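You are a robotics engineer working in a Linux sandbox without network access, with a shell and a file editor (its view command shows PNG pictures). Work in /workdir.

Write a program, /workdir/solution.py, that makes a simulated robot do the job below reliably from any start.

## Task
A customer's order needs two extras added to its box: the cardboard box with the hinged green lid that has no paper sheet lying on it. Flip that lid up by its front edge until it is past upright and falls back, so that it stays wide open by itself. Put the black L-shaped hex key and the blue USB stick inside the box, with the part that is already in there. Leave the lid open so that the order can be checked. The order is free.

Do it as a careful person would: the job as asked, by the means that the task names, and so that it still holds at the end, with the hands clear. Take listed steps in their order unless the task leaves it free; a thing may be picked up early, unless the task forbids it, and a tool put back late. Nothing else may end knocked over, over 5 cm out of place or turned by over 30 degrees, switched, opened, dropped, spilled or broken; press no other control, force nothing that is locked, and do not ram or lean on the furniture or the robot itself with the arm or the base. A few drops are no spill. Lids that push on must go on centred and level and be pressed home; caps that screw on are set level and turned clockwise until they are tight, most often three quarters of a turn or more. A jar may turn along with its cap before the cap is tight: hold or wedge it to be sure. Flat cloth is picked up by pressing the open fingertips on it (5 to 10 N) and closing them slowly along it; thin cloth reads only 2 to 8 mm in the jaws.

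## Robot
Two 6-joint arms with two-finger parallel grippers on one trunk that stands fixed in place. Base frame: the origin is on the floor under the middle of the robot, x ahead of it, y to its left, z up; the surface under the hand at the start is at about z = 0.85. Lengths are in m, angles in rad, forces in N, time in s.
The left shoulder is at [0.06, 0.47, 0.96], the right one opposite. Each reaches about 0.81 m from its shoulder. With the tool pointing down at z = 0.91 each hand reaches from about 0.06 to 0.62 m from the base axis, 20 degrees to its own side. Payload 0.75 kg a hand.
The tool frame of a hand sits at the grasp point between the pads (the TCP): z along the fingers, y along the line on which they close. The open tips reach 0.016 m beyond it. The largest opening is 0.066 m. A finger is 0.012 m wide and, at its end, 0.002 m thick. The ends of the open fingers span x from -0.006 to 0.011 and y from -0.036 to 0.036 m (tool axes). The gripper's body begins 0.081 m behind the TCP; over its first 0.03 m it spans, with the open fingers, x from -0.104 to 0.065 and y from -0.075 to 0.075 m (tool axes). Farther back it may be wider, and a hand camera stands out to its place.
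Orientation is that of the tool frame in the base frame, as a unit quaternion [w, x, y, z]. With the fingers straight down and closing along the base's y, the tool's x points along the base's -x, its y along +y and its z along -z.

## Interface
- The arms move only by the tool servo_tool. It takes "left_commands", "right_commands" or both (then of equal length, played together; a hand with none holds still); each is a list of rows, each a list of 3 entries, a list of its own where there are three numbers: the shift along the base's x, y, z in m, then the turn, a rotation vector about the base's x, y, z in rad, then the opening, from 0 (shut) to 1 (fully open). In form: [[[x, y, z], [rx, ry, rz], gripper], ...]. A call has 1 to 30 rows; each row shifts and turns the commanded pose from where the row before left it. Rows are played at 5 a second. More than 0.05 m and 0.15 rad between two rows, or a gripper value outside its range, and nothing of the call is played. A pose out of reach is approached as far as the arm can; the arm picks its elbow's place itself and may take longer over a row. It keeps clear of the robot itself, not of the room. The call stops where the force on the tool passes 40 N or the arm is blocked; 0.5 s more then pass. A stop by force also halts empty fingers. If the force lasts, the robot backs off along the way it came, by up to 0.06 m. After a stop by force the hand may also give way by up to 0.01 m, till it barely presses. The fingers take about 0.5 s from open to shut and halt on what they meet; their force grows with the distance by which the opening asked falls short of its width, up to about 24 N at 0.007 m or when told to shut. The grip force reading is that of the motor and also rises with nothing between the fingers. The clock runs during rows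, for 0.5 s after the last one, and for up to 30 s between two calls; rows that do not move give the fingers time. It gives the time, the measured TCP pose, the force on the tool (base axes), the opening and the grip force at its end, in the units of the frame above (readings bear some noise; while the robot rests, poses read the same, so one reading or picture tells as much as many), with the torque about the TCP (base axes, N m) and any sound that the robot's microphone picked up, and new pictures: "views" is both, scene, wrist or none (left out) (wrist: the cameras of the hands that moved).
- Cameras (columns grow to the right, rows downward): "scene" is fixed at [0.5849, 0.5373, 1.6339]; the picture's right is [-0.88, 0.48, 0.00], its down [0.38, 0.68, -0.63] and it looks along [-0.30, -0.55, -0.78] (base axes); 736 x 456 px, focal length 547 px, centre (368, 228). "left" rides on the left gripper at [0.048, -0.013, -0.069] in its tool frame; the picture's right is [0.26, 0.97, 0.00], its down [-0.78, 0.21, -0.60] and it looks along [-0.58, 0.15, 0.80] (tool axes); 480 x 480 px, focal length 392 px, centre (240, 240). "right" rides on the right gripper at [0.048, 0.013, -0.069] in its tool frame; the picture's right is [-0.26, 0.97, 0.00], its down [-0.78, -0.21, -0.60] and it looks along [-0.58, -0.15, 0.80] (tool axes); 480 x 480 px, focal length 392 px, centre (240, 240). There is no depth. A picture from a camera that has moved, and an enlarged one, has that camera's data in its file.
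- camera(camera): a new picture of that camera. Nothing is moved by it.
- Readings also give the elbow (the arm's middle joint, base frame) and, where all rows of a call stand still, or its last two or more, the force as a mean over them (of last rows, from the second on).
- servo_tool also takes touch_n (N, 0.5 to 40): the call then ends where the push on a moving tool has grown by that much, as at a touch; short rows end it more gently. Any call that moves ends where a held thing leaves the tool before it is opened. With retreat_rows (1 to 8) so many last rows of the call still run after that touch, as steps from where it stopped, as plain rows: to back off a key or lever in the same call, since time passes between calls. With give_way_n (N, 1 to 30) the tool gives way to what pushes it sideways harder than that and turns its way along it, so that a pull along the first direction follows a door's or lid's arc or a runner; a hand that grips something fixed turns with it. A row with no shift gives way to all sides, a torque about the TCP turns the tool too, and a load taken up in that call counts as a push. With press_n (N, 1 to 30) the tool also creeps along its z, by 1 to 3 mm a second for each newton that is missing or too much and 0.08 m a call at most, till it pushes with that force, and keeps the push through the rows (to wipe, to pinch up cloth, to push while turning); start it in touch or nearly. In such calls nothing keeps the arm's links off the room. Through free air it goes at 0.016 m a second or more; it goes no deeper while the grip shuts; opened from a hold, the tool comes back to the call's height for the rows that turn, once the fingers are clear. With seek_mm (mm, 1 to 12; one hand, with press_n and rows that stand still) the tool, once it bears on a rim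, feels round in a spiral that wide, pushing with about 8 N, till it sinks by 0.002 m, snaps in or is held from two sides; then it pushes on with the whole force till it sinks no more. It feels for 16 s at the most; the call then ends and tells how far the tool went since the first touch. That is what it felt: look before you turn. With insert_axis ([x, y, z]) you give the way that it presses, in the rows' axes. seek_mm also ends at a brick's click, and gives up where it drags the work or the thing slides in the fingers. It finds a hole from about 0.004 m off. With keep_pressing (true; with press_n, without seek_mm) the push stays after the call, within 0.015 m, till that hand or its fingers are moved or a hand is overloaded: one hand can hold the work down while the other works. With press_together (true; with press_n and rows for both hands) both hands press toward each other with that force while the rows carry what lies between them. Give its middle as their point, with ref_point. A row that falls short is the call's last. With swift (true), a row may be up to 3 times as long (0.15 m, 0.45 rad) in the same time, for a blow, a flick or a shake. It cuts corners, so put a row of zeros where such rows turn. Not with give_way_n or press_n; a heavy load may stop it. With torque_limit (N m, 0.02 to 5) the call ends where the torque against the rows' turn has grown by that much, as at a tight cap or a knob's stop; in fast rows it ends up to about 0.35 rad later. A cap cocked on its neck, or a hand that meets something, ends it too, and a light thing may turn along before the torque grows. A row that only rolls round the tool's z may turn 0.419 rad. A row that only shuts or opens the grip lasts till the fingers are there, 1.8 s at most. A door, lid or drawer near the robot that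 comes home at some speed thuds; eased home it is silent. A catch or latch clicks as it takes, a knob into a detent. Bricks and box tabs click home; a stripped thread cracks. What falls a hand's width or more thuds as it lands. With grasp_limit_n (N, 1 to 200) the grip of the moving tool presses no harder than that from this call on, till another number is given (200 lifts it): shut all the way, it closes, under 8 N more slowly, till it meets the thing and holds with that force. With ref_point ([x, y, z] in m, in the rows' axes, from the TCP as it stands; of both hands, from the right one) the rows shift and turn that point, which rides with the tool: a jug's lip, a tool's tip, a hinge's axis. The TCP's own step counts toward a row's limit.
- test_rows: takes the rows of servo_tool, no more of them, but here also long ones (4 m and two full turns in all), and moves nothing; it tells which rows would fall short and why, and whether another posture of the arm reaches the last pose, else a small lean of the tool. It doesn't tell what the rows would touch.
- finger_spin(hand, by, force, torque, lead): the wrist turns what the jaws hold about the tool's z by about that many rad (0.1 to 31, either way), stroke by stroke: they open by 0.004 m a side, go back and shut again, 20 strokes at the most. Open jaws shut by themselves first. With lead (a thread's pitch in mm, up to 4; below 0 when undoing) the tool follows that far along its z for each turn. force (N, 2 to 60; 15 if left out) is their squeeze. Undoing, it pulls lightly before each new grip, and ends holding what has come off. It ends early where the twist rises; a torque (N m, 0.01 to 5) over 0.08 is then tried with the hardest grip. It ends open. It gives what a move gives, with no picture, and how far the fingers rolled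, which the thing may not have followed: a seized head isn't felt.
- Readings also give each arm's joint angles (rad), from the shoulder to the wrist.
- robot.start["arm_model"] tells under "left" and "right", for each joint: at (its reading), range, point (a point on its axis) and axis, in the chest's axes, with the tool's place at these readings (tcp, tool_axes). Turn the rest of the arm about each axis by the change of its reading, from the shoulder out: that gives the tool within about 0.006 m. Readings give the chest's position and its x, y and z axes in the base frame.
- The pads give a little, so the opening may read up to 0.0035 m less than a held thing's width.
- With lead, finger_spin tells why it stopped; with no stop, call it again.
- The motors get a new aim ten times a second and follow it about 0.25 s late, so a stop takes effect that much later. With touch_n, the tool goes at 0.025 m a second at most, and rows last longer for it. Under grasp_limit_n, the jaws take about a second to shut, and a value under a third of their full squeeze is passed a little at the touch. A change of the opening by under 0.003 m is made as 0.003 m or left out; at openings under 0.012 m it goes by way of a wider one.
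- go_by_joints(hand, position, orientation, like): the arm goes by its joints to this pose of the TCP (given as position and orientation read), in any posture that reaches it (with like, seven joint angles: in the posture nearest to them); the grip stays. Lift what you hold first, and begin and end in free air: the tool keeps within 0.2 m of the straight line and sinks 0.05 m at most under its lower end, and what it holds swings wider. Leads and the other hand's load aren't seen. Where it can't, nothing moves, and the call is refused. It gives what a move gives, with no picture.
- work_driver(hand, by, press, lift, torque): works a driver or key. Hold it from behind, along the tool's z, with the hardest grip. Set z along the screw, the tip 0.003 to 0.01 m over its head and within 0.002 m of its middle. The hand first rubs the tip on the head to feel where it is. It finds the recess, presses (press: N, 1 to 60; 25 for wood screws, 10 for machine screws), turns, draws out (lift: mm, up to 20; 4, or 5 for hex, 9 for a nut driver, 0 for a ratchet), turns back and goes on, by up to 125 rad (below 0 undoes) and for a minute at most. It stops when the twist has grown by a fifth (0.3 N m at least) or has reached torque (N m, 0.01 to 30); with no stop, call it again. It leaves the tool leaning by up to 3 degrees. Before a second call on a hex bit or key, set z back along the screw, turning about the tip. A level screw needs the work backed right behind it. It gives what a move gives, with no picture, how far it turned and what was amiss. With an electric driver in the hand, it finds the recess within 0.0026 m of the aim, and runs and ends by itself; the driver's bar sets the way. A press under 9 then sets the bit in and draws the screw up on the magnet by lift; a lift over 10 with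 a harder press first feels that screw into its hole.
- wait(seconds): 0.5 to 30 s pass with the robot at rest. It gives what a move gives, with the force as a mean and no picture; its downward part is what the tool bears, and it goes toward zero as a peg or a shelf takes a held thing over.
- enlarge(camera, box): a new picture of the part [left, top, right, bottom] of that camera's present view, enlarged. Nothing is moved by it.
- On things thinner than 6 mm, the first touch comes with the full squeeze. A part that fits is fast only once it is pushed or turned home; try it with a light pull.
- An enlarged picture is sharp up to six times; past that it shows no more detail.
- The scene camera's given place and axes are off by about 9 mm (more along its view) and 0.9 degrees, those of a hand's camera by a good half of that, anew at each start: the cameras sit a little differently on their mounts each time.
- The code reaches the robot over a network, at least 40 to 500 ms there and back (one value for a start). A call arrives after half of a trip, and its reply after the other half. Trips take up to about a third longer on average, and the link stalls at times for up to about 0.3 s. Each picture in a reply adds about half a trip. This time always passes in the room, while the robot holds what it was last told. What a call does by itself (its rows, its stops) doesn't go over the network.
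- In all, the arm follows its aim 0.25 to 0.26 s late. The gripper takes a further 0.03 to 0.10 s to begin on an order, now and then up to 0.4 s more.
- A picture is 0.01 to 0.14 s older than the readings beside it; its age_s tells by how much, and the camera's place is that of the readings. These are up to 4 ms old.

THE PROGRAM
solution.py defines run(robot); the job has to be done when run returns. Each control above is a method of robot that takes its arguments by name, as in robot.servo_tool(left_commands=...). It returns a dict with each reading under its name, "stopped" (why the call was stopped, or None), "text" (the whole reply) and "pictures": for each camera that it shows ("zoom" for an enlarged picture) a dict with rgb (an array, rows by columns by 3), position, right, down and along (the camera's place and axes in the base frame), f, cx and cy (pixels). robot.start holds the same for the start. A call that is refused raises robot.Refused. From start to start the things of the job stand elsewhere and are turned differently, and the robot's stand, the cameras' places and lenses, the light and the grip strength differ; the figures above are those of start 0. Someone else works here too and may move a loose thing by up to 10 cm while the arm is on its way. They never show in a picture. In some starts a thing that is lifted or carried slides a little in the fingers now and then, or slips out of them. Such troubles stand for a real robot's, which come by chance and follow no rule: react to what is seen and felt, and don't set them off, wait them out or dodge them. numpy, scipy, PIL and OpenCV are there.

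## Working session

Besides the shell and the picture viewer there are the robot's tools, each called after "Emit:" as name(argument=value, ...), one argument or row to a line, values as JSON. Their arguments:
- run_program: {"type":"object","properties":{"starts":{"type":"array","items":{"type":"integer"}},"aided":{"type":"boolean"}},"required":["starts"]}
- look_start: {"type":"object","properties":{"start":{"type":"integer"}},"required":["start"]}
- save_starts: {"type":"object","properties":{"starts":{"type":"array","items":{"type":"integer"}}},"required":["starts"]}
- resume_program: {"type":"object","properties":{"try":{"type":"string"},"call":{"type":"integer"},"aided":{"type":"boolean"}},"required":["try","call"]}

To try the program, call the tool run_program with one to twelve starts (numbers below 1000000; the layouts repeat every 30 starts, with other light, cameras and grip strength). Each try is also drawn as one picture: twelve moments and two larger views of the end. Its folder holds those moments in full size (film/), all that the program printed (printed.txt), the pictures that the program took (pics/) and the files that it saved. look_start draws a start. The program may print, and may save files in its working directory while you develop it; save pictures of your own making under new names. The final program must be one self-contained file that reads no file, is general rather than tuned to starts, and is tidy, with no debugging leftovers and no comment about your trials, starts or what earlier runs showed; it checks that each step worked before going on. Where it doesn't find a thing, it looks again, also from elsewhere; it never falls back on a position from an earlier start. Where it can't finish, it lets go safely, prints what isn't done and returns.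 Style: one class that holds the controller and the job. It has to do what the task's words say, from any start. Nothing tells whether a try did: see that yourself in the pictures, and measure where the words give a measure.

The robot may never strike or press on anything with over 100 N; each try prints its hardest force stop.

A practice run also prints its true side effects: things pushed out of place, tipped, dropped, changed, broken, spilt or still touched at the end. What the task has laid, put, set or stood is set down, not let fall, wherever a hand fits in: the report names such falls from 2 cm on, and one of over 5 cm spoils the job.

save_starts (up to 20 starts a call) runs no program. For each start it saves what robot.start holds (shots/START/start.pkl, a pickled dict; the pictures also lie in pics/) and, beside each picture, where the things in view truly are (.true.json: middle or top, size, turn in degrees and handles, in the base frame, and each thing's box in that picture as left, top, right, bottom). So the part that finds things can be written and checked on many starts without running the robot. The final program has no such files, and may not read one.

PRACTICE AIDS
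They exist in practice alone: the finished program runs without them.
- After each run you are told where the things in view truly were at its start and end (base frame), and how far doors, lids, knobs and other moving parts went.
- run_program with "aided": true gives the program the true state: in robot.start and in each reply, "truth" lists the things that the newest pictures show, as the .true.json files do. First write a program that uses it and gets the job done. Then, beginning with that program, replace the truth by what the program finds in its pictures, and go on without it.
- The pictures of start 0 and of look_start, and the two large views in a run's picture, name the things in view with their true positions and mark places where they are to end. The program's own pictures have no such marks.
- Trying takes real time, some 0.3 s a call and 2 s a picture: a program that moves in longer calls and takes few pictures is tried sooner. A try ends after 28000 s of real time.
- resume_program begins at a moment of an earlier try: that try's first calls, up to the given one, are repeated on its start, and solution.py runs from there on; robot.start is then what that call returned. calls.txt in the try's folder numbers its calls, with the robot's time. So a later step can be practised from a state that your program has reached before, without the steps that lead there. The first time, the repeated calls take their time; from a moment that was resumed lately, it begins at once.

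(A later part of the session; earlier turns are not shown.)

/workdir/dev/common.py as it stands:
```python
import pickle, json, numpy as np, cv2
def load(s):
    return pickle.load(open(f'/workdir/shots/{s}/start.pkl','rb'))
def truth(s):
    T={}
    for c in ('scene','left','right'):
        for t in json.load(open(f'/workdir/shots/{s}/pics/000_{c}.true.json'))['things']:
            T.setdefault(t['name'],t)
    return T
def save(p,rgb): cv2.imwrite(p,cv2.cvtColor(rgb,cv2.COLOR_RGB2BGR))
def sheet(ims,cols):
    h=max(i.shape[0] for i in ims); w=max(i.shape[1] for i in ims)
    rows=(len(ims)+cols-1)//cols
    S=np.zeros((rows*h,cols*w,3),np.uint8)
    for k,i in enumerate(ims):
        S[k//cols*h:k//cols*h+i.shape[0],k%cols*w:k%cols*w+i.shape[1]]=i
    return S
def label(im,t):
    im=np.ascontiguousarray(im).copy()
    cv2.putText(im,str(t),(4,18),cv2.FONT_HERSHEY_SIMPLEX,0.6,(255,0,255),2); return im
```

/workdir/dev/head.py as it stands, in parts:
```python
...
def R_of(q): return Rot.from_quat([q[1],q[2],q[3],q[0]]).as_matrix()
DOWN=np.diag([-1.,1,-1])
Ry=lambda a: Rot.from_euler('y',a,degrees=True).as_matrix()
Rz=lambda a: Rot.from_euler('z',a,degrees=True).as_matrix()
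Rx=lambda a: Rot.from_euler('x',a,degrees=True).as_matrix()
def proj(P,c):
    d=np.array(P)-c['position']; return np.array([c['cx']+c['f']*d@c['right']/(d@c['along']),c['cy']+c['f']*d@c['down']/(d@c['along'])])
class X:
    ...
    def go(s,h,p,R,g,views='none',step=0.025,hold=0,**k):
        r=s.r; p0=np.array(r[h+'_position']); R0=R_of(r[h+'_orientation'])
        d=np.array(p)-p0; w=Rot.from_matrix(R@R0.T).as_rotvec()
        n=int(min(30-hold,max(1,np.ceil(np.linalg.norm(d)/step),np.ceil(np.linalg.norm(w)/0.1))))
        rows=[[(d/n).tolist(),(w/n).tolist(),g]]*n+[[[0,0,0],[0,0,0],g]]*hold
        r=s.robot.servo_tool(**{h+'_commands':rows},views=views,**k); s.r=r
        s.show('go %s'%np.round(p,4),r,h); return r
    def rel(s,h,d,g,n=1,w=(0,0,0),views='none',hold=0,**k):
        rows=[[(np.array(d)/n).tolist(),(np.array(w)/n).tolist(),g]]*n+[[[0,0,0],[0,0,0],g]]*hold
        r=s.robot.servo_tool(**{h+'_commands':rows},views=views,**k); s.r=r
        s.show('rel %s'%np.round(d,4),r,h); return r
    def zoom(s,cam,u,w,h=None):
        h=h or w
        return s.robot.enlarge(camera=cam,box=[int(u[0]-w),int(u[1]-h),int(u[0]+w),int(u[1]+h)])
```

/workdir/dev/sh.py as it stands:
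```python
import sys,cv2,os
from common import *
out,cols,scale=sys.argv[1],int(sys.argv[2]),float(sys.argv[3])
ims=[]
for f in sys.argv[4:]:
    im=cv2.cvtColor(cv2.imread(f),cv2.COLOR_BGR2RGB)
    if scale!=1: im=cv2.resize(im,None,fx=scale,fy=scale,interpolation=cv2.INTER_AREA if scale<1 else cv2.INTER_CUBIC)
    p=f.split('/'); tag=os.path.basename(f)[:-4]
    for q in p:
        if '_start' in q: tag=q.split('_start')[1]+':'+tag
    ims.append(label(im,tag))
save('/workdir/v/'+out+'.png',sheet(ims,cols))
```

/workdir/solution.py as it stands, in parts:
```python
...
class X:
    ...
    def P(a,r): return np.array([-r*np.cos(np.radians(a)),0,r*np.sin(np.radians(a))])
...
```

```bash
cd /workdir/dev; cut -c1-150 ../runs/008_start20/printed.txt | head -8; P=../runs/008_start20/pics; ls $P/*.png; python3 sh.py a 3 0.7 $(ls $P/*.png | tail -n 8)
```

```text
rel [0.0061 0.     0.0098] 75.9 [0.2724, 0.0486, 0.9703] [  1.8 -65.   -1.9] [-3.3, 0.4, -7.4] 0.0 None lid 26.4 [0.321, 0.05, 0.88] -90.0 0
rel [0.007 0.    0.009] 77.3 [0.2779, 0.0486, 0.9803] [  1.8 -64.9  -1.8] [-5.5, -1.7, -6.0] 0.0 None lid 32.1 [0.322, 0.05, 0.88] -90.0 0
rel [0.0078 0.     0.008 ] 78.8 [0.2854, 0.048, 0.9881] [  1.8 -64.8  -1.8] [-6.3, -0.9, -6.1] 0.0 None lid 36.8 [0.326, 0.049, 0.88] -89.0 0
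rel [0.0085 0.     0.007 ] 80.3 [0.2953, 0.0476, 0.9944] [  1.9 -64.7  -1.6] [-4.9, -0.7, -6.0] 0.0 None lid 40.7 [0.332, 0.049, 0.88] -89.0 0
rel [0.009 0.    0.006] 82.6 [0.303, 0.0474, 1.0023] [  1.6 -64.7  -1.7] [-6.9, -0.9, -3.8] 0.0 None lid 45.9 [0.334, 0.049, 0.88] -88.0 0
rel [0.0094 0.     0.0049] 84.0 [0.3123, 0.047, 1.008] [  1.5 -64.8  -1.7] [-4.7, -1.1, -2.9] 0.0 None lid 49.9 [0.338, 0.048, 0.88] -87.0 0
rel [0.0097 0.     0.0038] 85.4 [0.3226, 0.0474, 1.0144] [  1.3 -64.8  -1.5] [-5.4, 2.5, -2.4] 0.0 None lid 54.9 [0.342, 0.048, 0.88] -87.0 0
rel [0.0099 0.     0.0026] 86.8 [0.3324, 0.047, 1.0203] [  1.1 -65.1  -1.2] [-6.9, 1.4, 1.0] 0.0 None lid 59.7 [0.345, 0.047, 0.88] -86.0 0
../runs/008_start20/pics/077_scene.png
../runs/008_start20/pics/084_scene.png
../runs/008_start20/pics/090_scene.png
../runs/008_start20/pics/096_scene.png
../runs/008_start20/pics/098_left.png
../runs/008_start20/pics/098_scene.png
../runs/008_start20/pics/099_left.png
../runs/008_start20/pics/099_scene.png
```

View /workdir/v/a.png

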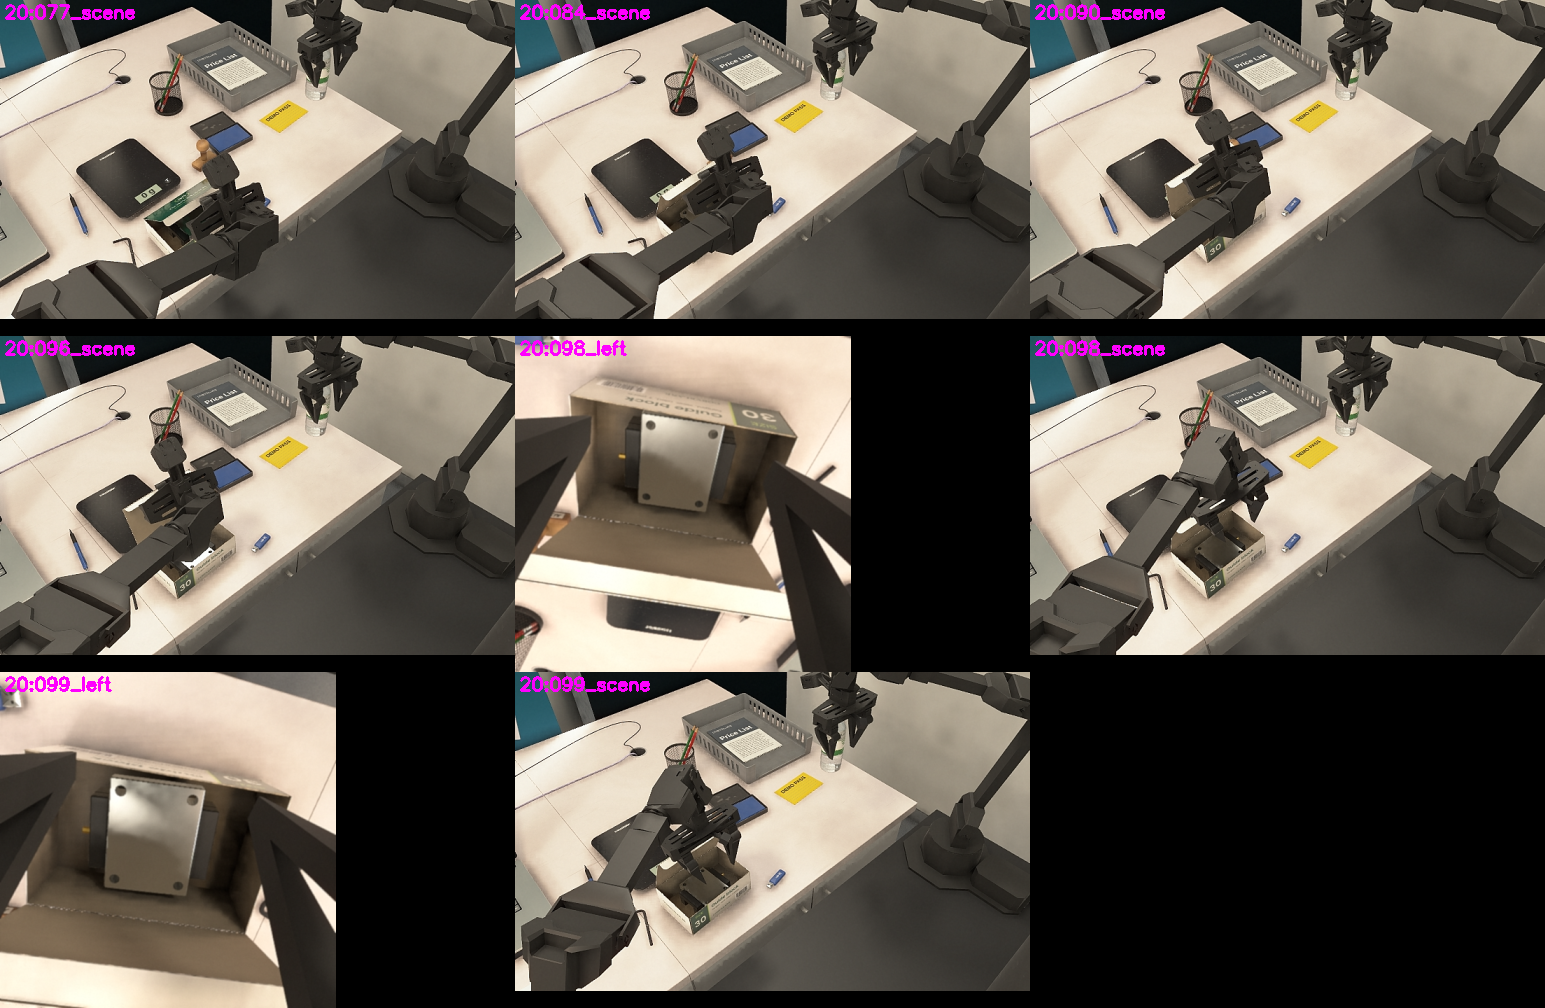

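```bash
cd /workdir; cat dev/head.py - > solution.py <<'E'
def run(robot):
    x=X(robot)
    back=np.array([-np.sin(np.radians(65)),0,np.cos(np.radians(65))*0])
    x.rel('left',[0,0,-0.012],0.0,n=2)
    x.rel('left',[-0.03,0,0],0.0,n=3,hold=4)
    x.rel('left',[0.03,0,0],0.0,n=3)
    for k in range(4):
        x.rel('left',[0.015,0,-0.012],0.0,n=3,hold=2)
        x.rel('left',[-0.03,0,0.0],0.0,n=3,hold=4)
        x.rel('left',[0.03,0,0.0],0.0,n=3)
    robot.camera(camera='scene')
    x.rel('left',[-0.06,0,0.04],0.0,n=4,hold=4)
    x.go('left',[0.3,0.05,1.08],Ry(-20)@DOWN,1.0)
    r=x.go('left',[0.28,0.05,1.03],DOWN,1.0,views='both')
    x.go('left',[0.33,0.05,1.0],Ry(15)@DOWN,1.0,views='both')
    r=x.go('left',[0.3,0.25,1.1],DOWN,1.0,views='scene')
    x.zoom('scene',proj([0.37,0.05,0.9],r['pictures']['scene']),110,68)
    print(x.T['large guide block'],x.T['large stock box lid'],x.T['large stock box'],x.T.get('large stock box top'))
E
tail -8 runs/008_start20/calls.txt
```

```text
73 97.2 s servo_tool
74 98.7 s servo_tool
75 100.1 s servo_tool
76 101.5 s servo_tool
77 102.0 s camera
78 105.1 s servo_tool
79 107.0 s servo_tool
80 109.1 s servo_tool
```

Emit:
resume_program(
  try="runs/008_start20",
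  call=76,
  aided=true,
)

```text
start 20: the program ran to its end; ended at 147 s after 22 calls; force stops 0; side effects: stock box was pushed out of place; picture: runs/009_start20/film.png
truly, at the start (base frame, m): large stock box lid middle [0.306, 0.05, 0.91], turned to -0.0 degrees (shut 0.0, open 165.0); hex key middle [0.372, 0.199, 0.852], turned -20.0 degrees; usb stick middle [0.279, -0.099, 0.854], turned 102.0 degrees; large stock box middle [0.31, 0.05, 0.88], turned -90.0 degrees; rubber stamp middle [0.48, -0.09, 0.889], turned -82.0 degrees; kitchen scale tare button middle [0.477, 0.02, 0.869], slid to -0.0 (shut 0.0, open 0.002); pen middle [0.54, 0.22, 0.855], turned -10.0 degrees; ink pad middle [0.54, -0.19, 0.858], turned -94.0 degrees; kitchen scale middle [0.56, 0.08, 0.859], turned -87.0 degrees; demo flyer middle [0.335, 0.47, 0.85], its own corners [[0.251, 0.373, 0.85], [0.398, 0.358, 0.85], [0.42, 0.567, 0.85], [0.272, 0.582, 0.85]], 100% lying open; grey laptop right key middle [0.575, 0.373, 0.873], slid to -0.0 (shut 0.0, open 0.002); grey laptop down key middle [0.575, 0.391, 0.873], slid to -0.0 (shut 0.0, open 0.002); grey laptop end key middle [0.593, 0.373, 0.873], slid to -0.0 (shut 0.0, open 0.002); grey laptop pgdn key middle [0.61, 0.373, 0.873], slid to -0.0 (shut 0.0, open 0.002); grey laptop shift key middle [0.592, 0.407, 0.873], slid to -0.0 (shut 0.0, open 0.002); index card middle [0.48, -0.37, 0.851], turned -85.0 degrees
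truly, at the end (base frame, m): large stock box lid middle [0.367, 0.05, 0.929], turned to 164.6 degrees (shut 0.0, open 165.0); hex key middle [0.372, 0.199, 0.852], turned -20.0 degrees; large stock box top [0.255, 0.042, 0.852], turned -86.0 degrees; usb stick middle [0.279, -0.099, 0.854], turned 102.0 degrees; large guide block middle [0.256, 0.042, 0.87], turned -84.0 degrees; large stock box middle [0.255, 0.042, 0.88], turned -86.0 degrees; index card middle [0.48, -0.37, 0.851], turned -85.0 degrees; water bottle middle [0.49, -0.51, 0.956], turned -70.0 degrees; pen middle [0.54, 0.22, 0.855], turned -10.0 degrees; demo flyer middle [0.335, 0.47, 0.85], its own corners [[0.251, 0.373, 0.85], [0.398, 0.358, 0.85], [0.42, 0.567, 0.85], [0.272, 0.582, 0.85]], 100% lying open; ink pad middle [0.54, -0.19, 0.858], turned -94.0 degrees; rubber stamp middle [0.48, -0.09, 0.889], turned -82.0 degrees; kitchen scale middle [0.56, 0.08, 0.859], turned -87.0 degrees; grey laptop middle [0.591, 0.489, 0.862], turned 1.0 degrees
truly, parts that move: large stock box lid turns from 0 (shut) to 165 (open) degrees: -0 at the start, -0 to 165 on the way, 164.6 at the end; kitchen scale tare button slides from 0 (shut) to 2 (open) mm: -0 at the start, -0 to -0 on the way, -0 at the end; grey laptop right key slides from 0 (shut) to 2 (open) mm: -0 at the start, -0 to -0 on the way, -0 at the end; grey laptop down key slides from 0 (shut) to 2 (open) mm: -0 at the start, -0 to -0 on the way, -0 at the end; grey laptop end key slides from 0 (shut) to 2 (open) mm: -0 at the start, -0 to -0 on the way, -0 at the end; grey laptop pgdn key slides from 0 (shut) to 2 (open) mm: -0 at the start, -0 to -0 on the way, -0 at the end; grey laptop shift key slides from 0 (shut) to 2 (open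) mm: -0 at the start, -0 to -0 on the way, -0 at the end
46, 0.046, 0.88] -86.0 0
rel [ 0.015  0.    -0.012] 115.3 [0.4563, 0.0524, 0.9867] [  0.4 -65.6   0.4] [3.1, -0.2, 4.3] 0.0 None lid 156.3 [0.296, 0.041, 0.88] -86.0 0
rel [-0.03  0.    0.  ] 117.7 [0.4228, 0.0487, 0.9647] [  1.5 -64.3  -1.1] [7.1, -12.8, -2.4] 0.0 None lid 164.6 [0.29, 0.041, 0.88] -86.0 0
rel [0.03 0.   0.  ] 119.3 [0.4491, 0.0509, 0.9779] [  0.5 -64.8  -0.1] [-7.6, 13.7, 1.7] 0.0 None lid 164.6 [0.29, 0.041, 0.88] -86.0 0
rel [ 0.015  0.    -0.012] 121.3 [0.4638, 0.0499, 0.9701] [  0.2 -65.   -0.1] [-9.6, 12.9, 4.0] 0.0 None lid 165.0 [0.29, 0.041, 0.88] -86.0 0
rel [-0.03  0.    0.  ] 123.8 [0.4465, 0.0536, 0.9704] [  0.6 -65.9   0.5] [13.0, -11.5, 5.1] 0.0 None lid 165.0 [0.273, 0.04, 0.88] -85.0 0
rel [0.03 0.   0.  ] 125.6 [0.465, 0.0516, 0.9656] [  0.6 -64.9  -0.1] [-8.0, 14.0, 1.9] 0.0 None lid 165.0 [0.273, 0.041, 0.88] -86.0 0
rel [ 0.015  0.    -0.012] 127.6 [0.4803, 0.0498, 0.9578] [  0.1 -65.1   0. ] [-9.3, 11.9, 5.3] 0.0 None lid 165.0 [0.275, 0.041, 0.883] -86.0 3
rel [-0.03  0.    0.  ] 130.0 [0.4611, 0.0538, 0.958] [  0.2 -65.9   0.7] [13.8, -11.9, 5.6] 0.0 None lid 165.0 [0.255, 0.041, 0.883] -85.0 3
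rel [0.03 0.   0.  ] 131.7 [0.4764, 0.048, 0.9559] [  0.1 -65.   -0.5] [-10.4, 13.7, 3.7] 0.0 None lid 165.0 [0.258, 0.042, 0.884] -86.0 4
rel [-0.06  0.    0.04] 135.1 [0.4229, 0.0481, 0.9762] [  1.7 -64.2  -1.1] [8.0, -16.0, -5.7] 0.0 None lid 165.0 [0.256, 0.042, 0.88] -86.0 0
go [0.3  0.05 1.08] 137.8 [0.2991, 0.0491, 1.0869] [  0.5 -20.6   1.2] [-2.2, 3.8, -7.2] 0.0659 None lid 164.6 [0.255, 0.042, 0.88] -86.0 0
go [0.28 0.05 1.03] 139.8 [0.2804, 0.0505, 1.0456] [-1.5 -0.8  1. ] [0.2, -0.8, 4.6] 0.0659 None lid 164.6 [0.255, 0.042, 0.88] -86.0 0
go [0.33 0.05 1.  ] 141.9 [0.3285, 0.0526, 0.995] [ 0.5 15.4  0. ] [-15.2, 19.0, -6.5] 0.0659 None lid 164.6 [0.255, 0.042, 0.88] -86.0 0
go [0.3  0.25 1.1 ] 145.5 [0.3045, 0.2422, 1.0953] [ 0.2  1.3 -0.1] [9.6, -10.5, 3.8] 0.0659 None lid 164.6 [0.255, 0.042, 0.88] -86.0 0
{'name': 'large guide block', 'centre': [0.256, 0.042, 0.87], 'size': [0.096, 0.09, 0.036], 'yaw': -84.0, 'tilt': 0, 'foot_top_z': [0.852, 0.888]} {'name': 'large stock box lid', 'centre': [0.367, 0.05, 0.929], 'handles': [[0.415, 0.053, 0.941]], 'moves': 'turns', 'axis': [-0.07, 1.0, 0.0], 'pivot': [0.31, 0.046, 0.912], 'now': 164.6, 'shut_open': [0.0, 165.0]} {'name': 'large stock box', 'centre': [0.255, 0.042, 0.88], 'size': [0.168, 0.111, 0.061], 'yaw': -86.0, 'tilt': 0, 'foot_top_z': [0.85, 0.911]} None
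```

```bash
cd /workdir/dev; cut -c1-150 ../runs/009_start20/printed.txt | head -8; P=../runs/009_start20/pics; ls $P/*.png; python3 sh.py a 3 0.7 $(ls $P/*.png | tail -n 7)
```

```text
rel [ 0.     0.    -0.012] 103.0 [0.4274, 0.0527, 1.038] [ -1.5 -68.1   1.3] [2.5, -0.6, 21.5] 0.0 None lid 105.1 [0.348, 0.046, 0.88] -86.0 0
rel [-0.03  0.    0.  ] 105.4 [0.3952, 0.0442, 1.041] [ -2.6 -69.1   0. ] [4.0, -12.8, 25.6] 0.0 None lid 87.9 [0.348, 0.046, 0.88] -86.0 0
rel [0.03 0.   0.  ] 107.0 [0.4261, 0.0529, 1.0383] [ -1.7 -68.6   0.9] [-3.9, 11.9, 18.5] 0.0 None lid 104.6 [0.348, 0.046, 0.88] -86.0 0
rel [ 0.015  0.    -0.012] 109.0 [0.444, 0.0542, 1.0346] [ -1.6 -69.    1. ] [-1.5, 11.5, 22.1] 0.0 None lid 114.4 [0.347, 0.046, 0.88] -86.0 0
rel [-0.03  0.    0.  ] 111.5 [0.4208, 0.0529, 1.0395] [ -2.1 -70.1   1.5] [12.8, -12.5, 31.3] 0.0 None lid 102.3 [0.347, 0.046, 0.88] -86.0 0
rel [0.03 0.   0.  ] 113.1 [0.4445, 0.0539, 1.0341] [ -1.5 -69.2   0.9] [-0.3, 12.8, 21.1] 0.0 None lid 115.1 [0.346, 0.046, 0.88] -86.0 0
rel [ 0.015  0.    -0.012] 115.3 [0.4563, 0.0524, 0.9867] [  0.4 -65.6   0.4] [3.1, -0.2, 4.3] 0.0 None lid 156.3 [0.296, 0.041, 0.88] -86.0 0
rel [-0.03  0.    0.  ] 117.7 [0.4228, 0.0487, 0.9647] [  1.5 -64.3  -1.1] [7.1, -12.8, -2.4] 0.0 None lid 164.6 [0.29, 0.041, 0.88] -86.0 0
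../runs/009_start20/pics/118_scene.png
../runs/009_start20/pics/121_left.png
../runs/009_start20/pics/121_scene.png
../runs/009_start20/pics/122_left.png
../runs/009_start20/pics/122_scene.png
../runs/009_start20/pics/123_scene.png
../runs/009_start20/pics/124_zoom.png
```

View /workdir/v/a.png

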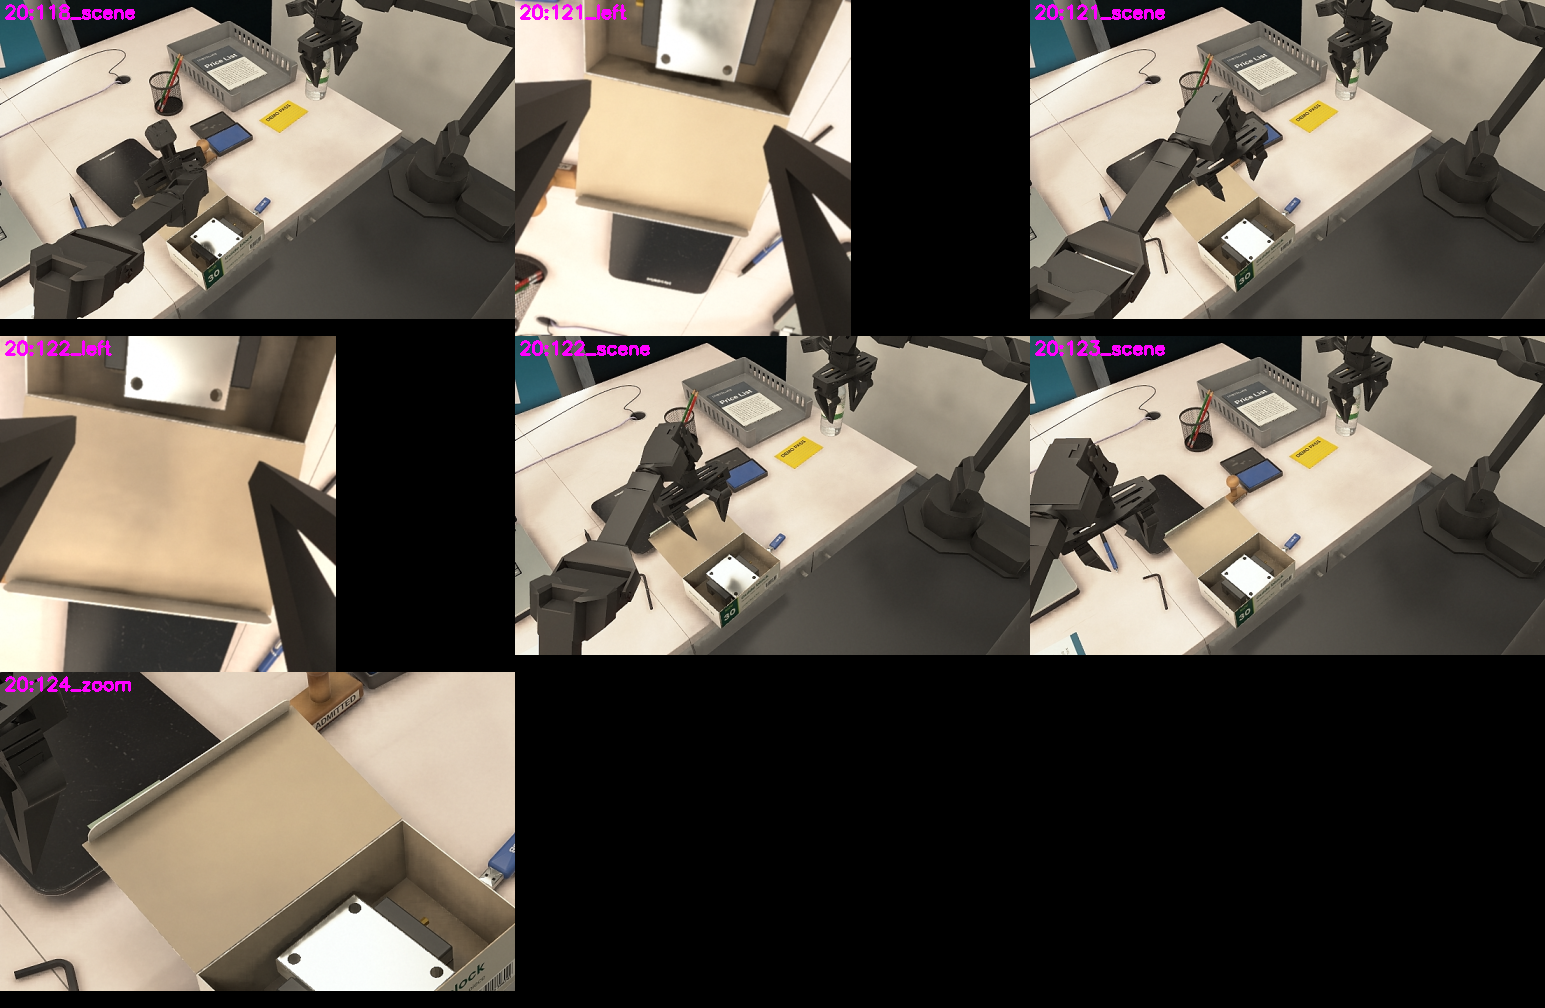

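```bash
cd /workdir; cat dev/head.py - > solution.py <<'E'
def run(robot):
    rng=np.random.default_rng(1)
    r=robot.start; log=[]
    keep=lambda r:{k:v for k,v in r.items() if k not in('pictures','truth','text')}
    cmd={h:[np.array(r[h+'_position']),R_of(r[h+'_orientation'])] for h in('left','right')}
    def go(T,hold=0,step=0.025):
        nonlocal r
        D={h:(np.array(T[h][0])-cmd[h][0],Rot.from_matrix(T[h][1]@cmd[h][1].T).as_rotvec()) for h in T}
        n=int(max(max(1,np.ceil(np.linalg.norm(d)/step),np.ceil(np.linalg.norm(w)/0.1)) for d,w in D.values()))
        r=robot.servo_tool(**{h+'_commands':[[(d/n).tolist(),(w/n).tolist(),1.0]]*n+[[[0,0,0],[0,0,0],1.0]]*hold for h,(d,w) in D.items()})
        for h in T: cmd[h]=[np.array(T[h][0]),T[h][1]]
        log.append(({h:list(v) for h,v in cmd.items()},keep(r),n,hold))
        if r['stopped']: print(r['stopped'])
    base={'left':np.array([0.3,0.2,1.05]),'right':np.array([0.3,-0.2,1.05])}
    for k in range(14):
        T={}
        for h in base:
            T[h]=[base[h]+rng.uniform(-1,1,3)*[0.07,0.07,0.05],Rz(rng.uniform(-25,25))@Ry(rng.uniform(-50,10))@Rx(rng.uniform(-10,10))@DOWN]
        go(T); go(T)
        for j in range(2):
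            d=rng.normal(size=3); d*=0.006/np.linalg.norm(d)
            for i in range(3):
                T={h:[T[h][0]+d,T[h][1]] for h in T}; go(T)
        if k%4==0:
            r=robot.wait(seconds=8); log.append(({h:list(v) for h,v in cmd.items()},keep(r),0,40))
    pickle.dump((keep(robot.start),log),open('track.pkl','wb'))
E
```

```text
(no output)
```

Emit:
run_program(
  starts=[1,2],
)

```text
start 1: the program ran to its end; ended at 140 s after 116 calls; force stops 0; side effects: none; picture: runs/010_start1/film.png
truly, at the start (base frame, m): large stock box lid middle [0.356, 0.05, 0.91], turned to -0.0 degrees (shut 0.0, open 165.0); hex key middle [0.423, 0.312, 0.852], turned 24.0 degrees; usb stick middle [0.342, -0.282, 0.854], turned 43.0 degrees; large stock box middle [0.36, 0.05, 0.88], turned -90.0 degrees; rubber stamp middle [0.53, -0.09, 0.889], turned -82.0 degrees; kitchen scale tare button middle [0.527, 0.02, 0.869], slid to -0.0 (shut 0.0, open 0.002); pen middle [0.59, 0.22, 0.855], turned -10.0 degrees; kitchen scale middle [0.61, 0.08, 0.859], turned -87.0 degrees; demo flyer middle [0.385, 0.47, 0.85], its own corners [[0.301, 0.373, 0.85], [0.448, 0.358, 0.85], [0.47, 0.567, 0.85], [0.322, 0.582, 0.85]], 100% lying open; ink pad middle [0.59, -0.19, 0.858], turned -94.0 degrees; grey laptop right key middle [0.625, 0.373, 0.873], slid to -0.0 (shut 0.0, open 0.002)
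truly, at the end (base frame, m): large stock box lid middle [0.356, 0.05, 0.91], turned to -0.0 degrees (shut 0.0, open 165.0); hex key middle [0.423, 0.312, 0.852], turned 24.0 degrees; usb stick middle [0.342, -0.282, 0.854], turned 43.0 degrees; large stock box middle [0.36, 0.05, 0.88], turned -90.0 degrees; pen middle [0.59, 0.22, 0.855], turned -10.0 degrees; kitchen scale tare button middle [0.527, 0.02, 0.869], slid to -0.0 (shut 0.0, open 0.002); demo flyer middle [0.385, 0.47, 0.85], its own corners [[0.301, 0.373, 0.85], [0.448, 0.358, 0.85], [0.47, 0.567, 0.85], [0.322, 0.582, 0.85]], 100% lying open; rubber stamp middle [0.53, -0.09, 0.889], turned -82.0 degrees; kitchen scale middle [0.61, 0.08, 0.859], turned -87.0 degrees; index card middle [0.53, -0.37, 0.851], turned -85.0 degrees; grey laptop right key middle [0.625, 0.373, 0.873], slid to -0.0 (shut 0.0, open 0.002); ink pad middle [0.59, -0.19, 0.858], turned -94.0 degrees; grey laptop down key middle [0.625, 0.391, 0.873], slid to -0.0 (shut 0.0, open 0.002); grey laptop end key middle [0.643, 0.373, 0.873], slid to -0.0 (shut 0.0, open 0.002); grey laptop up key middle [0.624, 0.409, 0.873], slid to -0.0 (shut 0.0, open 0.002); grey laptop left key middle [0.624, 0.426, 0.873], slid to -0.0 (shut 0.0, open 0.002)
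truly, parts that move: large stock box lid turns from 0 (shut) to 165 (open) degrees: -0 at the start, -0 to -0 on the way, -0 at the end; kitchen scale tare button slides from 0 (shut) to 2 (open) mm: -0 at the start, -0 to -0 on the way, -0 at the end; grey laptop right key slides from 0 (shut) to 2 (open) mm: -0 at the start, -0 to -0 on the way, -0 at the end; grey laptop down key slides from 0 (shut) to 2 (open) mm: -0 at the start, -0 to -0 on the way, -0 at the end; grey laptop up key slides from 0 (shut) to 2 (open) mm: -0 at the start, -0 to -0 on the way, -0 at the end; grey laptop end key slides from 0 (shut) to 2 (open) mm: -0 at the start, -0 to -0 on the way, -0 at the end; grey laptop pgdn key slides from 0 (shut) to 2 (open) mm: -0 at the start, -0 to -0 on the way, -0 at the end; grey laptop left key slides from 0 (shut) to 2 (open) mm: -0 at the start, -0 to -0 on the way, -0 at the end

start 2: the program ran to its end; ended at 149 s after 116 calls; force stops 0; side effects: none; picture: runs/010_start2/film.png
truly, at the start (base frame, m): large stock box lid middle [0.306, 0.05, 0.91], turned to -0.0 degrees (shut 0.0, open 165.0); hex key middle [0.35, 0.205, 0.852], turned 14.0 degrees; usb stick middle [0.273, -0.176, 0.854], turned -82.0 degrees; large stock box middle [0.31, 0.05, 0.88], turned -90.0 degrees; rubber stamp middle [0.48, -0.09, 0.889], turned -82.0 degrees; pen middle [0.54, 0.22, 0.855], turned -10.0 degrees; ink pad middle [0.54, -0.19, 0.858], turned -94.0 degrees; kitchen scale middle [0.56, 0.08, 0.859], turned -87.0 degrees; demo flyer middle [0.335, 0.47, 0.85], its own corners [[0.25, 0.373, 0.85], [0.398, 0.358, 0.85], [0.42, 0.567, 0.85], [0.272, 0.582, 0.85]], 100% lying open; grey laptop right key middle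 [0.575, 0.373, 0.873], slid to -0.0 (shut 0.0, open 0.002); grey laptop down key middle [0.575, 0.391, 0.873], slid to -0.0 (shut 0.0, open 0.002); grey laptop end key middle [0.592, 0.373, 0.873], slid to -0.0 (shut 0.0, open 0.002); grey laptop up key middle [0.574, 0.409, 0.873], slid to -0.0 (shut 0.0, open 0.002); index card middle [0.48, -0.37, 0.851], turned -85.0 degrees; grey laptop pgdn key middle [0.61, 0.373, 0.873], slid to -0.0 (shut 0.0, open 0.002); grey laptop left key middle [0.574, 0.427, 0.873], slid to -0.0 (shut 0.0, open 0.002)
truly, at the end (base frame, m): large stock box lid middle [0.306, 0.05, 0.91], turned to -0.0 degrees (shut 0.0, open 165.0); hex key middle [0.35, 0.205, 0.852], turned 14.0 degrees; usb stick middle [0.273, -0.176, 0.854], turned -82.0 degrees; large stock box middle [0.31, 0.05, 0.88], turned -90.0 degrees; pen middle [0.54, 0.22, 0.855], turned -10.0 degrees; rubber stamp middle [0.48, -0.09, 0.889], turned -82.0 degrees; index card middle [0.48, -0.37, 0.851], turned -85.0 degrees; kitchen scale middle [0.56, 0.08, 0.859], turned -87.0 degrees; ink pad middle [0.54, -0.19, 0.858], turned -94.0 degrees; grey laptop right key middle [0.575, 0.373, 0.873], slid to -0.0 (shut 0.0, open 0.002); demo flyer middle [0.335, 0.47, 0.85], its own corners [[0.25, 0.373, 0.85], [0.398, 0.358, 0.85], [0.42, 0.567, 0.85], [0.272, 0.582, 0.85]], 100% lying open; grey laptop down key middle [0.575, 0.391, 0.873], slid to -0.0 (shut 0.0, open 0.002); grey laptop end key middle [0.592, 0.373, 0.873], slid to -0.0 (shut 0.0, open 0.002); grey laptop up key middle [0.574, 0.409, 0.873], slid to -0.0 (shut 0.0, open 0.002); grey laptop pgdn key middle [0.61, 0.373, 0.873], slid to -0.0 (shut 0.0, open 0.002); grey laptop left key middle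 [0.574, 0.427, 0.873], slid to -0.0 (shut 0.0, open 0.002)
truly, parts that move: large stock box lid turns from 0 (shut) to 165 (open) degrees: -0 at the start, -0 to -0 on the way, -0 at the end; grey laptop right key slides from 0 (shut) to 2 (open) mm: -0 at the start, -0 to -0 on the way, -0 at the end; grey laptop down key slides from 0 (shut) to 2 (open) mm: -0 at the start, -0 to -0 on the way, -0 at the end; grey laptop end key slides from 0 (shut) to 2 (open) mm: -0 at the start, -0 to -0 on the way, -0 at the end; grey laptop up key slides from 0 (shut) to 2 (open) mm: -0 at the start, -0 to -0 on the way, -0 at the end; grey laptop pgdn key slides from 0 (shut) to 2 (open) mm: -0 at the start, -0 to -0 on the way, -0 at the end; grey laptop left key slides from 0 (shut) to 2 (open) mm: -0 at the start, -0 to -0 on the way, -0 at the end; grey laptop shift key slides from 0 (shut) to 2 (open) mm: -0 at the start, -0 to -0 on the way, -0 at the end
```

```bash
cd /workdir/dev; cat > kin.py <<'E'
import numpy as np
from scipy.spatial.transform import Rotation as Rot
def R_of(q): return Rot.from_quat([q[1],q[2],q[3],q[0]]).as_matrix()
def rot(v): return Rot.from_rotvec(v).as_matrix()
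def rv(R): return Rot.from_matrix(R).as_rotvec()
class Arm:
    def __init__(s,start,h):
        m=start['arm_model'][h]; idx=[i for i,a in enumerate(m['axis']) if np.linalg.norm(a)>0.5]; s.idx=idx
        s.at=np.array(m['at'])[idx]; s.rng=np.array(m['range'])[idx]
        c=np.array(start['chest position']); A=np.array(start['chest axes']).T
        s.pt=np.array(m['point'])[idx]@A.T+c; s.ax=np.array(m['axis'])[idx]@A.T; s.ax/=np.linalg.norm(s.ax,axis=1)[:,None]
        s.tcp=A@m['tcp']+c; s.R=Rot.from_matrix(A@np.array(m['tool_axes']).T).as_matrix()
    def fk(s,q,full=False):
        R=np.eye(3); t=np.zeros(3); P=[];Z=[]
        for p,a,d in zip(s.pt,s.ax,q-s.at):
            P.append(R@p+t); Z.append(R@a)
            Q=rot(a*d); t=t+R@(p-Q@p); R=R@Q
        p=R@s.tcp+t; P=np.array(P);Z=np.array(Z)
        J=np.vstack([np.cross(Z,p-P).T,Z.T])
        return (p,R@s.R,J,P) if full else (p,R@s.R)
    def ik(s,p,R,q):
        q=np.array(q,float)
        for i in range(50):
            p0,R0,J,_=s.fk(q,True); e=np.r_[p-p0,rv(R@R0.T)]
            if np.abs(e).max()<1e-6: break
            dq=np.linalg.solve(J.T@J+1e-6*np.eye(6),J.T@e); q+=dq/max(1,np.abs(dq).max()/0.3)
        return q
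E
cat > a.py <<'E'
from kin import *; import pickle
np.set_printoptions(precision=1,suppress=True,linewidth=200)
for s in (1,2):
  st,log=pickle.load(open(f'../runs/010_start{s}/track.pkl','rb'))
  for h in('left','right'):
    A=Arm(st,h); qp=A.at; E=[];D=[]
    for k,(cmd,r,n,hold) in enumerate(log):
        q=np.array(r[h+'_joint angles'])[A.idx]; qc=A.ik(*cmd[h],q)
        p,R=A.fk(q)
        if s==1 and h=='left' and k<42: print(k,n,'dq',(qc-qp)*1e3,'err',(qc-q)*1e3,'perr',(cmd[h][0]-r[h+'_position'])*1e3,'fk',(p-r[h+'_position'])*1e3)
        E.append(qc-q);D.append(qc-qp); qp=qc
    E=np.array(E)*1e3;D=np.array(D)*1e3
    print(s,h,[ (round(np.median(E[D[:,j]>30,j]),1),round(np.median(E[D[:,j]<-30,j]),1)) for j in range(6)])
E
python3 a.py | sed 's/np.float64//g'
```

```text
0 7 dq [ 158.8 -367.4  868.6 -570.  -575.2  718.4] err [ -4.3  -7.    7.9  -2.3 -11.7   4.8] perr [1.1 1.  0.2] fk [ 0.2 -0.   0.3]
1 1 dq [ 0. -0. -0. -0.  0.  0.] err [-4.3 -6.   2.9  1.7 -9.7  1.8] perr [ 1.2 -0.   1. ] fk [ 0.4 -0.1  0.3]
2 1 dq [17.2 -2.  13.2 -2.2 -0.5 21.1] err [-3.1 -4.   0.1  2.5 -8.2  1.9] perr [ 0.7 -0.6  1.1] fk [0.  0.1 0.2]
3 1 dq [17.4 -1.6 12.8 -2.  -0.4 21.2] err [-3.7 -2.7  0.9  2.5 -8.5  4.1] perr [ 0.9 -0.9  0.2] fk [ 0.1 -0.4 -0.1]
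4 1 dq [17.5 -1.2 12.5 -1.8 -0.3 21.4] err [-3.2 -3.9 -0.6  2.6 -8.9  2.5] perr [ 0.9 -1.   0.5] fk [ 0.2  0.1 -0.5]
5 1 dq [-17.7  10.2  -0.7  -2.2 -17.1  -9.5] err [-10.8   6.3  -3.3   3.4  -9.   -5. ] perr [ 2.7 -0.9 -1.4] fk [-0.1 -0.5 -0.2]
6 1 dq [-17.4  10.5  -1.1  -2.2 -16.9  -9.3] err [-8.2 16.8 -4.4  3.2 -8.9 -4.3] perr [ 3.3 -1.7 -4. ] fk [ 0.6 -0.2 -0. ]
7 1 dq [-17.1  10.8  -1.5  -2.2 -16.7  -9. ] err [-10.3  24.6  -5.9   3.   -9.6  -4.3] perr [ 3.7 -1.7 -5.7] fk [ 0.1 -0.1  0.3]
8 0 dq [-0.  0. -0.  0. -0. -0.] err [-8.3 22.6 -8.9  4.  -5.6 -4.3] perr [ 3.  -2.1 -4.5] fk [-0.1 -0.1  0. ]
9 7 dq [ 172.3  148.1 -470.7  184.9  331.7 -569.4] err [  3.   18.7 -15.6  -1.    5.1   2.3] perr [ 0.9 -4.9 -2. ] fk [ 0.1 -0.6 -0.2]
10 1 dq [ 0.  0. -0.  0.  0.  0.] err [  0.   18.7 -13.6  -1.    3.1   2.3] perr [ 1.5 -4.3 -1.6] fk [-0.2 -0.5  0.8]
11 1 dq [ -4.7 -16.5  28.2  -0.1 -12.6   0.2] err [-2.7  2.2  5.5 -1.1 -4.4  2.4] perr [ 1.2  0.2 -1.9] fk [ 0.2 -0.3  0.4]
12 1 dq [ -4.9 -16.3  27.7  -0.1 -12.3  -0.1] err [ -4.6 -14.1   5.2  -1.3  -7.8   2.3] perr [1.1 1.9 3.5] fk [-0.1  0.   0.1]
13 1 dq [ -5.  -16.2  27.2  -0.2 -12.1  -0.3] err [ -4.6 -14.3   8.4  -1.4  -9.9   2. ] perr [1.  2.  2.3] fk [-0.1 -0.  -0.2]
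14 1 dq [ -3.4 -18.6  14.4   0.3   2.6  -4.8] err [ -6.  -13.9   6.8  -1.2  -5.3   1.2] perr [0.9 2.5 2.8] fk [-0.3 -0.4  0.1]
15 1 dq [ -3.6 -18.6  14.    0.3   2.9  -5.1] err [ -5.6 -11.5   6.8  -0.9  -2.5   1.1] perr [1.1 3.  2.2] fk [ 0.2 -0.1  0.5]
16 1 dq [ -3.7 -18.5  13.6   0.3   3.1  -5.3] err [ -4.3 -12.    6.4  -0.5  -1.3   2.8] perr [0.5 2.9 2.3] fk [ 0.2 -0.1  0.4]
17 5 dq [ -51.9  -30.3   84.2  167.9  -62.5 -257.4] err [ -2.2  -7.3   8.6   0.4 -10.8  -1.7] perr [0.6 0.4 0.3] fk [ 0.3 -0.2  0.6]
18 1 dq [ 0. -0. -0. -0.  0.  0.] err [ -2.2  -7.3   5.6   0.4 -10.8  -1.7] perr [1.  0.  0.7] fk [ 0.5 -0.1  0.1]
19 1 dq [  3.4 -13.6  -1.4   0.3  15.4  -0. ] err [ 1.3 -7.9  4.2 -1.3 -2.4  1.3] perr [-0.5  0.7  1. ] fk [ 0.1 -0.2 -0.2]
20 1 dq [  3.5 -13.4  -1.8   0.2  15.6   0. ] err [  4.8 -10.3   2.5  -1.1  -2.9   1.3] perr [-1.3 -0.1  2.7] fk [ 0.2 -0.2  0.2]
21 1 dq [  3.6 -13.2  -2.2   0.2  15.8   0.1] err [ 3.4 -7.5  0.3 -1.  -1.1  1.4] perr [-0.7 -0.1  2.9] fk [ 0.3 -0.1  0.6]
22 1 dq [  0.9  14.6 -27.1   0.2  12.4  -2. ] err [  2.3   7.1 -11.9  -0.7  -2.7  -0.6] perr [ 0.8 -3.7  2.1] fk [-0.2  0.   0.6]
23 1 dq [  0.9  14.8 -27.5   0.2  12.6  -2. ] err [  1.2  21.9 -11.4  -0.6  -4.1  -0.6] perr [ 2.1 -5.  -2.9] fk [0.1 0.1 0.2]
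24 1 dq [  0.8  14.9 -27.9   0.2  12.8  -2.1] err [  1.   20.9 -11.3  -0.4  -1.3  -0.7] perr [ 1.8 -4.6 -2.9] fk [ 0.  -0.1  0.1]
25 8 dq [-135.2  262.7 -368.5  274.7  166.   547.4] err [ -5.2  18.5 -12.8  14.3  -1.3   5.7] perr [ 2.6 -4.6 -2.4] fk [ 0.8 -0.1  0.7]
26 1 dq [-0.  0. -0.  0.  0. -0.] err [ -5.2  16.5 -11.8  12.3  -3.3   5.7] perr [ 2.5 -4.3 -2.7] fk [ 0.4  0.  -0. ]
27 1 dq [ 4.6 -8.3 -5.9  0.1 14.   5.3] err [ -0.6   8.2 -10.7  12.4  -1.3   1.9] perr [-0.1 -3.8 -0.2] fk [ 0.2  0.1 -0.4]
28 1 dq [ 4.7 -8.  -6.4  0.1 14.2  5.4] err [ -1.9   0.2 -11.1  12.5  -1.1  -1.7] perr [-0.8 -2.9  3.2] fk [-0.4 -0.3 -0.1]
29 1 dq [ 4.7 -7.8 -6.8  0.1 14.3  5.4] err [ -2.2  -5.6 -10.   12.6  -0.8  -1.3] perr [-1.1 -1.9  5.4] fk [-0.2 -0.2  0.3]
30 1 dq [ 9.9 -9.  -0.6  0.1  9.2 10.4] err [ -2.2 -14.6  -6.6  12.6  -0.6  -0.9] perr [-1.8 -0.3  8.1] fk [ 0.1 -0.3  0.6]
31 1 dq [10.1 -8.8 -1.1  0.1  9.3 10.6] err [ -1.1 -20.3  -5.7  12.7  -1.2  -3.3] perr [-2.4  0.3 10.1] fk [ 0.3 -0.2  0.8]
32 1 dq [10.3 -8.5 -1.5  0.1  9.5 10.7] err [ -0.8 -19.8  -6.1  12.8  -0.8  -0.6] perr [-2.2  0.4  9.4] fk [ 0.7 -0.1  0.2]
33 8 dq [-191.4   62.4  111.2 -252.1 -258.6 -909.6] err [  4.7  14.6   2.  -16.3  -3.4   5.8] perr [ 2.6 -0.6 -6. ] fk [ 0.3  0.  -0.2]
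34 1 dq [-0.  0. -0.  0.  0. -0.] err [  4.7  12.6   2.  -10.3  -3.4   7.8] perr [ 1.7 -0.9 -5.2] fk [0.5 0.3 0. ]
35 1 dq [  3.2 -18.1  14.9  -0.2   3.7   2.5] err [  7.9  -5.6   5.  -10.5   0.4  10.3] perr [-1.4  0.4  0.8] fk [ 0.2  0.2 -0.2]
36 1 dq [  3.2 -18.   14.5  -0.2   4.1   2.5] err [  7.1 -21.5   7.5 -10.7  -0.5  10.7] perr [-2.3  2.1  6.8] fk [0.3 0.1 0.2]
37 1 dq [  3.3 -17.9  14.   -0.2   4.5   2.5] err [  5.5 -20.4   5.5 -11.   -1.1   9.2] perr [-1.6  2.2  6.4] fk [ 0.2  0.1 -0.3]
38 1 dq [ 10.2 -10.4   1.5  -0.7  10.9   8.2] err [  6.7 -18.8   5.9 -11.7   0.8  11.4] perr [-1.9  1.3  6.3] fk [ 0.2 -0.8  0.4]
39 1 dq [ 10.4 -10.2   1.1  -0.7  11.1   8.3] err [  7.1 -18.    5.  -11.4  -2.2  10.7] perr [-1.9  1.5  6.2] fk [-0.1  0.1  0.4]
40 1 dq [10.6 -9.9  0.7 -0.7 11.3  8.4] err [  6.6 -19.    5.7 -12.1  -0.9  10.2] perr [-2.2  1.7  6.2] fk [-0.3 -0.4  0.3]
41 0 dq [-0.  0. -0.  0.  0. -0.] err [  5.6 -14.    1.7 -10.1  -2.9   8.2] perr [-0.6  1.1  5.9] fk [0.2 0.3 0.7]
1 left [((2.5), (-3.7)), ((20.3), (-7.6)), ((4.6), (-16.0)), ((6.0), (-8.8)), ((5.1), (-10.8)), ((11.5), (-1.0))]
1 right [((7.6), (4.0)), ((23.1), (-6.5)), ((9.6), (-20.1)), ((-8.6), (-6.8)), ((3.5), (-11.6)), ((14.1), (3.3))]
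2 left [((-0.1), (-4.2)), ((18.8), (-5.9)), ((0.7), (-23.2)), ((5.3), (-6.3)), ((7.8), (-2.4)), ((9.8), (0.0))]
2 right [((4.5), (-1.4)), ((21.1), (-11.8)), ((5.9), (-22.4)), ((-3.6), (-3.5)), ((6.5), (-5.0)), ((6.3), (-3.7))]
```

```bash
cd /workdir/dev; cat > a.py <<'E'
from common import *; from kin import *
np.set_printoptions(precision=4,suppress=True,linewidth=200)
for s in range(0,40,6):
    d=load(s)
    for h in('left','right'):
        c=d['pictures'][h]; R=R_of(d[h+'_orientation']); p=np.array(d[h+'_position'])
        print(s,h,R.T@(c['position']-p),R.T@c['right'],R.T@c['along'],c['f'],c['cx'],c['cy'],d[h+'_finger_gap'])
    print('   scene f',d['pictures']['scene']['f'])
ims=[]
for s,h in ((1,'left'),(1,'right')):
    im=load(s)['pictures'][h]['rgb'].astype(float)/255
    ims.append(cv2.resize((im**0.5*255).astype(np.uint8),None,fx=1.5,fy=1.5,interpolation=cv2.INTER_CUBIC))
save('/workdir/v/a.png',sheet(ims,2))
E
python3 a.py
```

```text
0 left [ 0.0476 -0.0123 -0.0695] [0.2561 0.9666 0.0018] [-0.5771  0.1515  0.8025] 392.3 240.0 240.0 0.0661
0 right [ 0.0477  0.0129 -0.0697] [-0.2552  0.9669  0.0007] [-0.5763 -0.1527  0.8028] 392.3 240.0 240.0 0.0661
   scene f 547.1
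6 left [ 0.0475 -0.0126 -0.0698] [ 0.2563  0.9666 -0.0014] [-0.5751  0.1537  0.8036] 392.3 240.0 240.0 0.066
6 right [ 0.0475  0.0128 -0.0698] [-0.2542  0.9671  0.0013] [-0.5765 -0.1528  0.8026] 392.3 240.0 240.0 0.066
   scene f 573.6
12 left [ 0.048  -0.0128 -0.0691] [ 0.2563  0.9666 -0.0009] [-0.5771  0.1538  0.8021] 392.3 240.0 240.0 0.0661
12 right [ 0.0484  0.0125 -0.0696] [-0.256   0.9667 -0.0004] [-0.5765 -0.1524  0.8028] 392.3 240.0 240.0 0.0661
   scene f 561.5
18 left [ 0.0475 -0.0125 -0.0697] [0.256  0.9666 0.0007] [-0.579   0.1527  0.8009] 392.3 240.0 240.0 0.0659
18 right [ 0.0475  0.0125 -0.0695] [-0.2552  0.9669  0.0001] [-0.5792 -0.1529  0.8007] 392.3 240.0 240.0 0.0659
   scene f 507.7
24 left [ 0.0474 -0.0123 -0.0698] [ 0.2552  0.9668 -0.0013] [-0.5761  0.1533  0.8029] 392.3 240.0 240.0 0.0661
24 right [ 0.0478  0.0125 -0.0696] [-0.2569  0.9665  0.0006] [-0.5765 -0.1537  0.8025] 392.3 240.0 240.0 0.0661
   scene f 541.2
30 left [ 0.048  -0.0125 -0.0693] [0.2541 0.9672 0.0001] [-0.5797  0.1522  0.8005] 392.3 240.0 240.0 0.0661
30 right [ 0.0475  0.0128 -0.0696] [-0.2579  0.9661 -0.0002] [-0.5761 -0.1536  0.8028] 392.3 240.0 240.0 0.0661
   scene f 626.4
36 left [ 0.0476 -0.0126 -0.0697] [ 0.2572  0.9664 -0.0001] [-0.5761  0.1534  0.8028] 392.3 240.0 240.0 0.0659
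36 right [ 0.0476  0.0127 -0.0697] [-0.2556  0.9668  0.0008] [-0.5756 -0.1528  0.8032] 392.3 240.0 240.0 0.0659
   scene f 570.7
```

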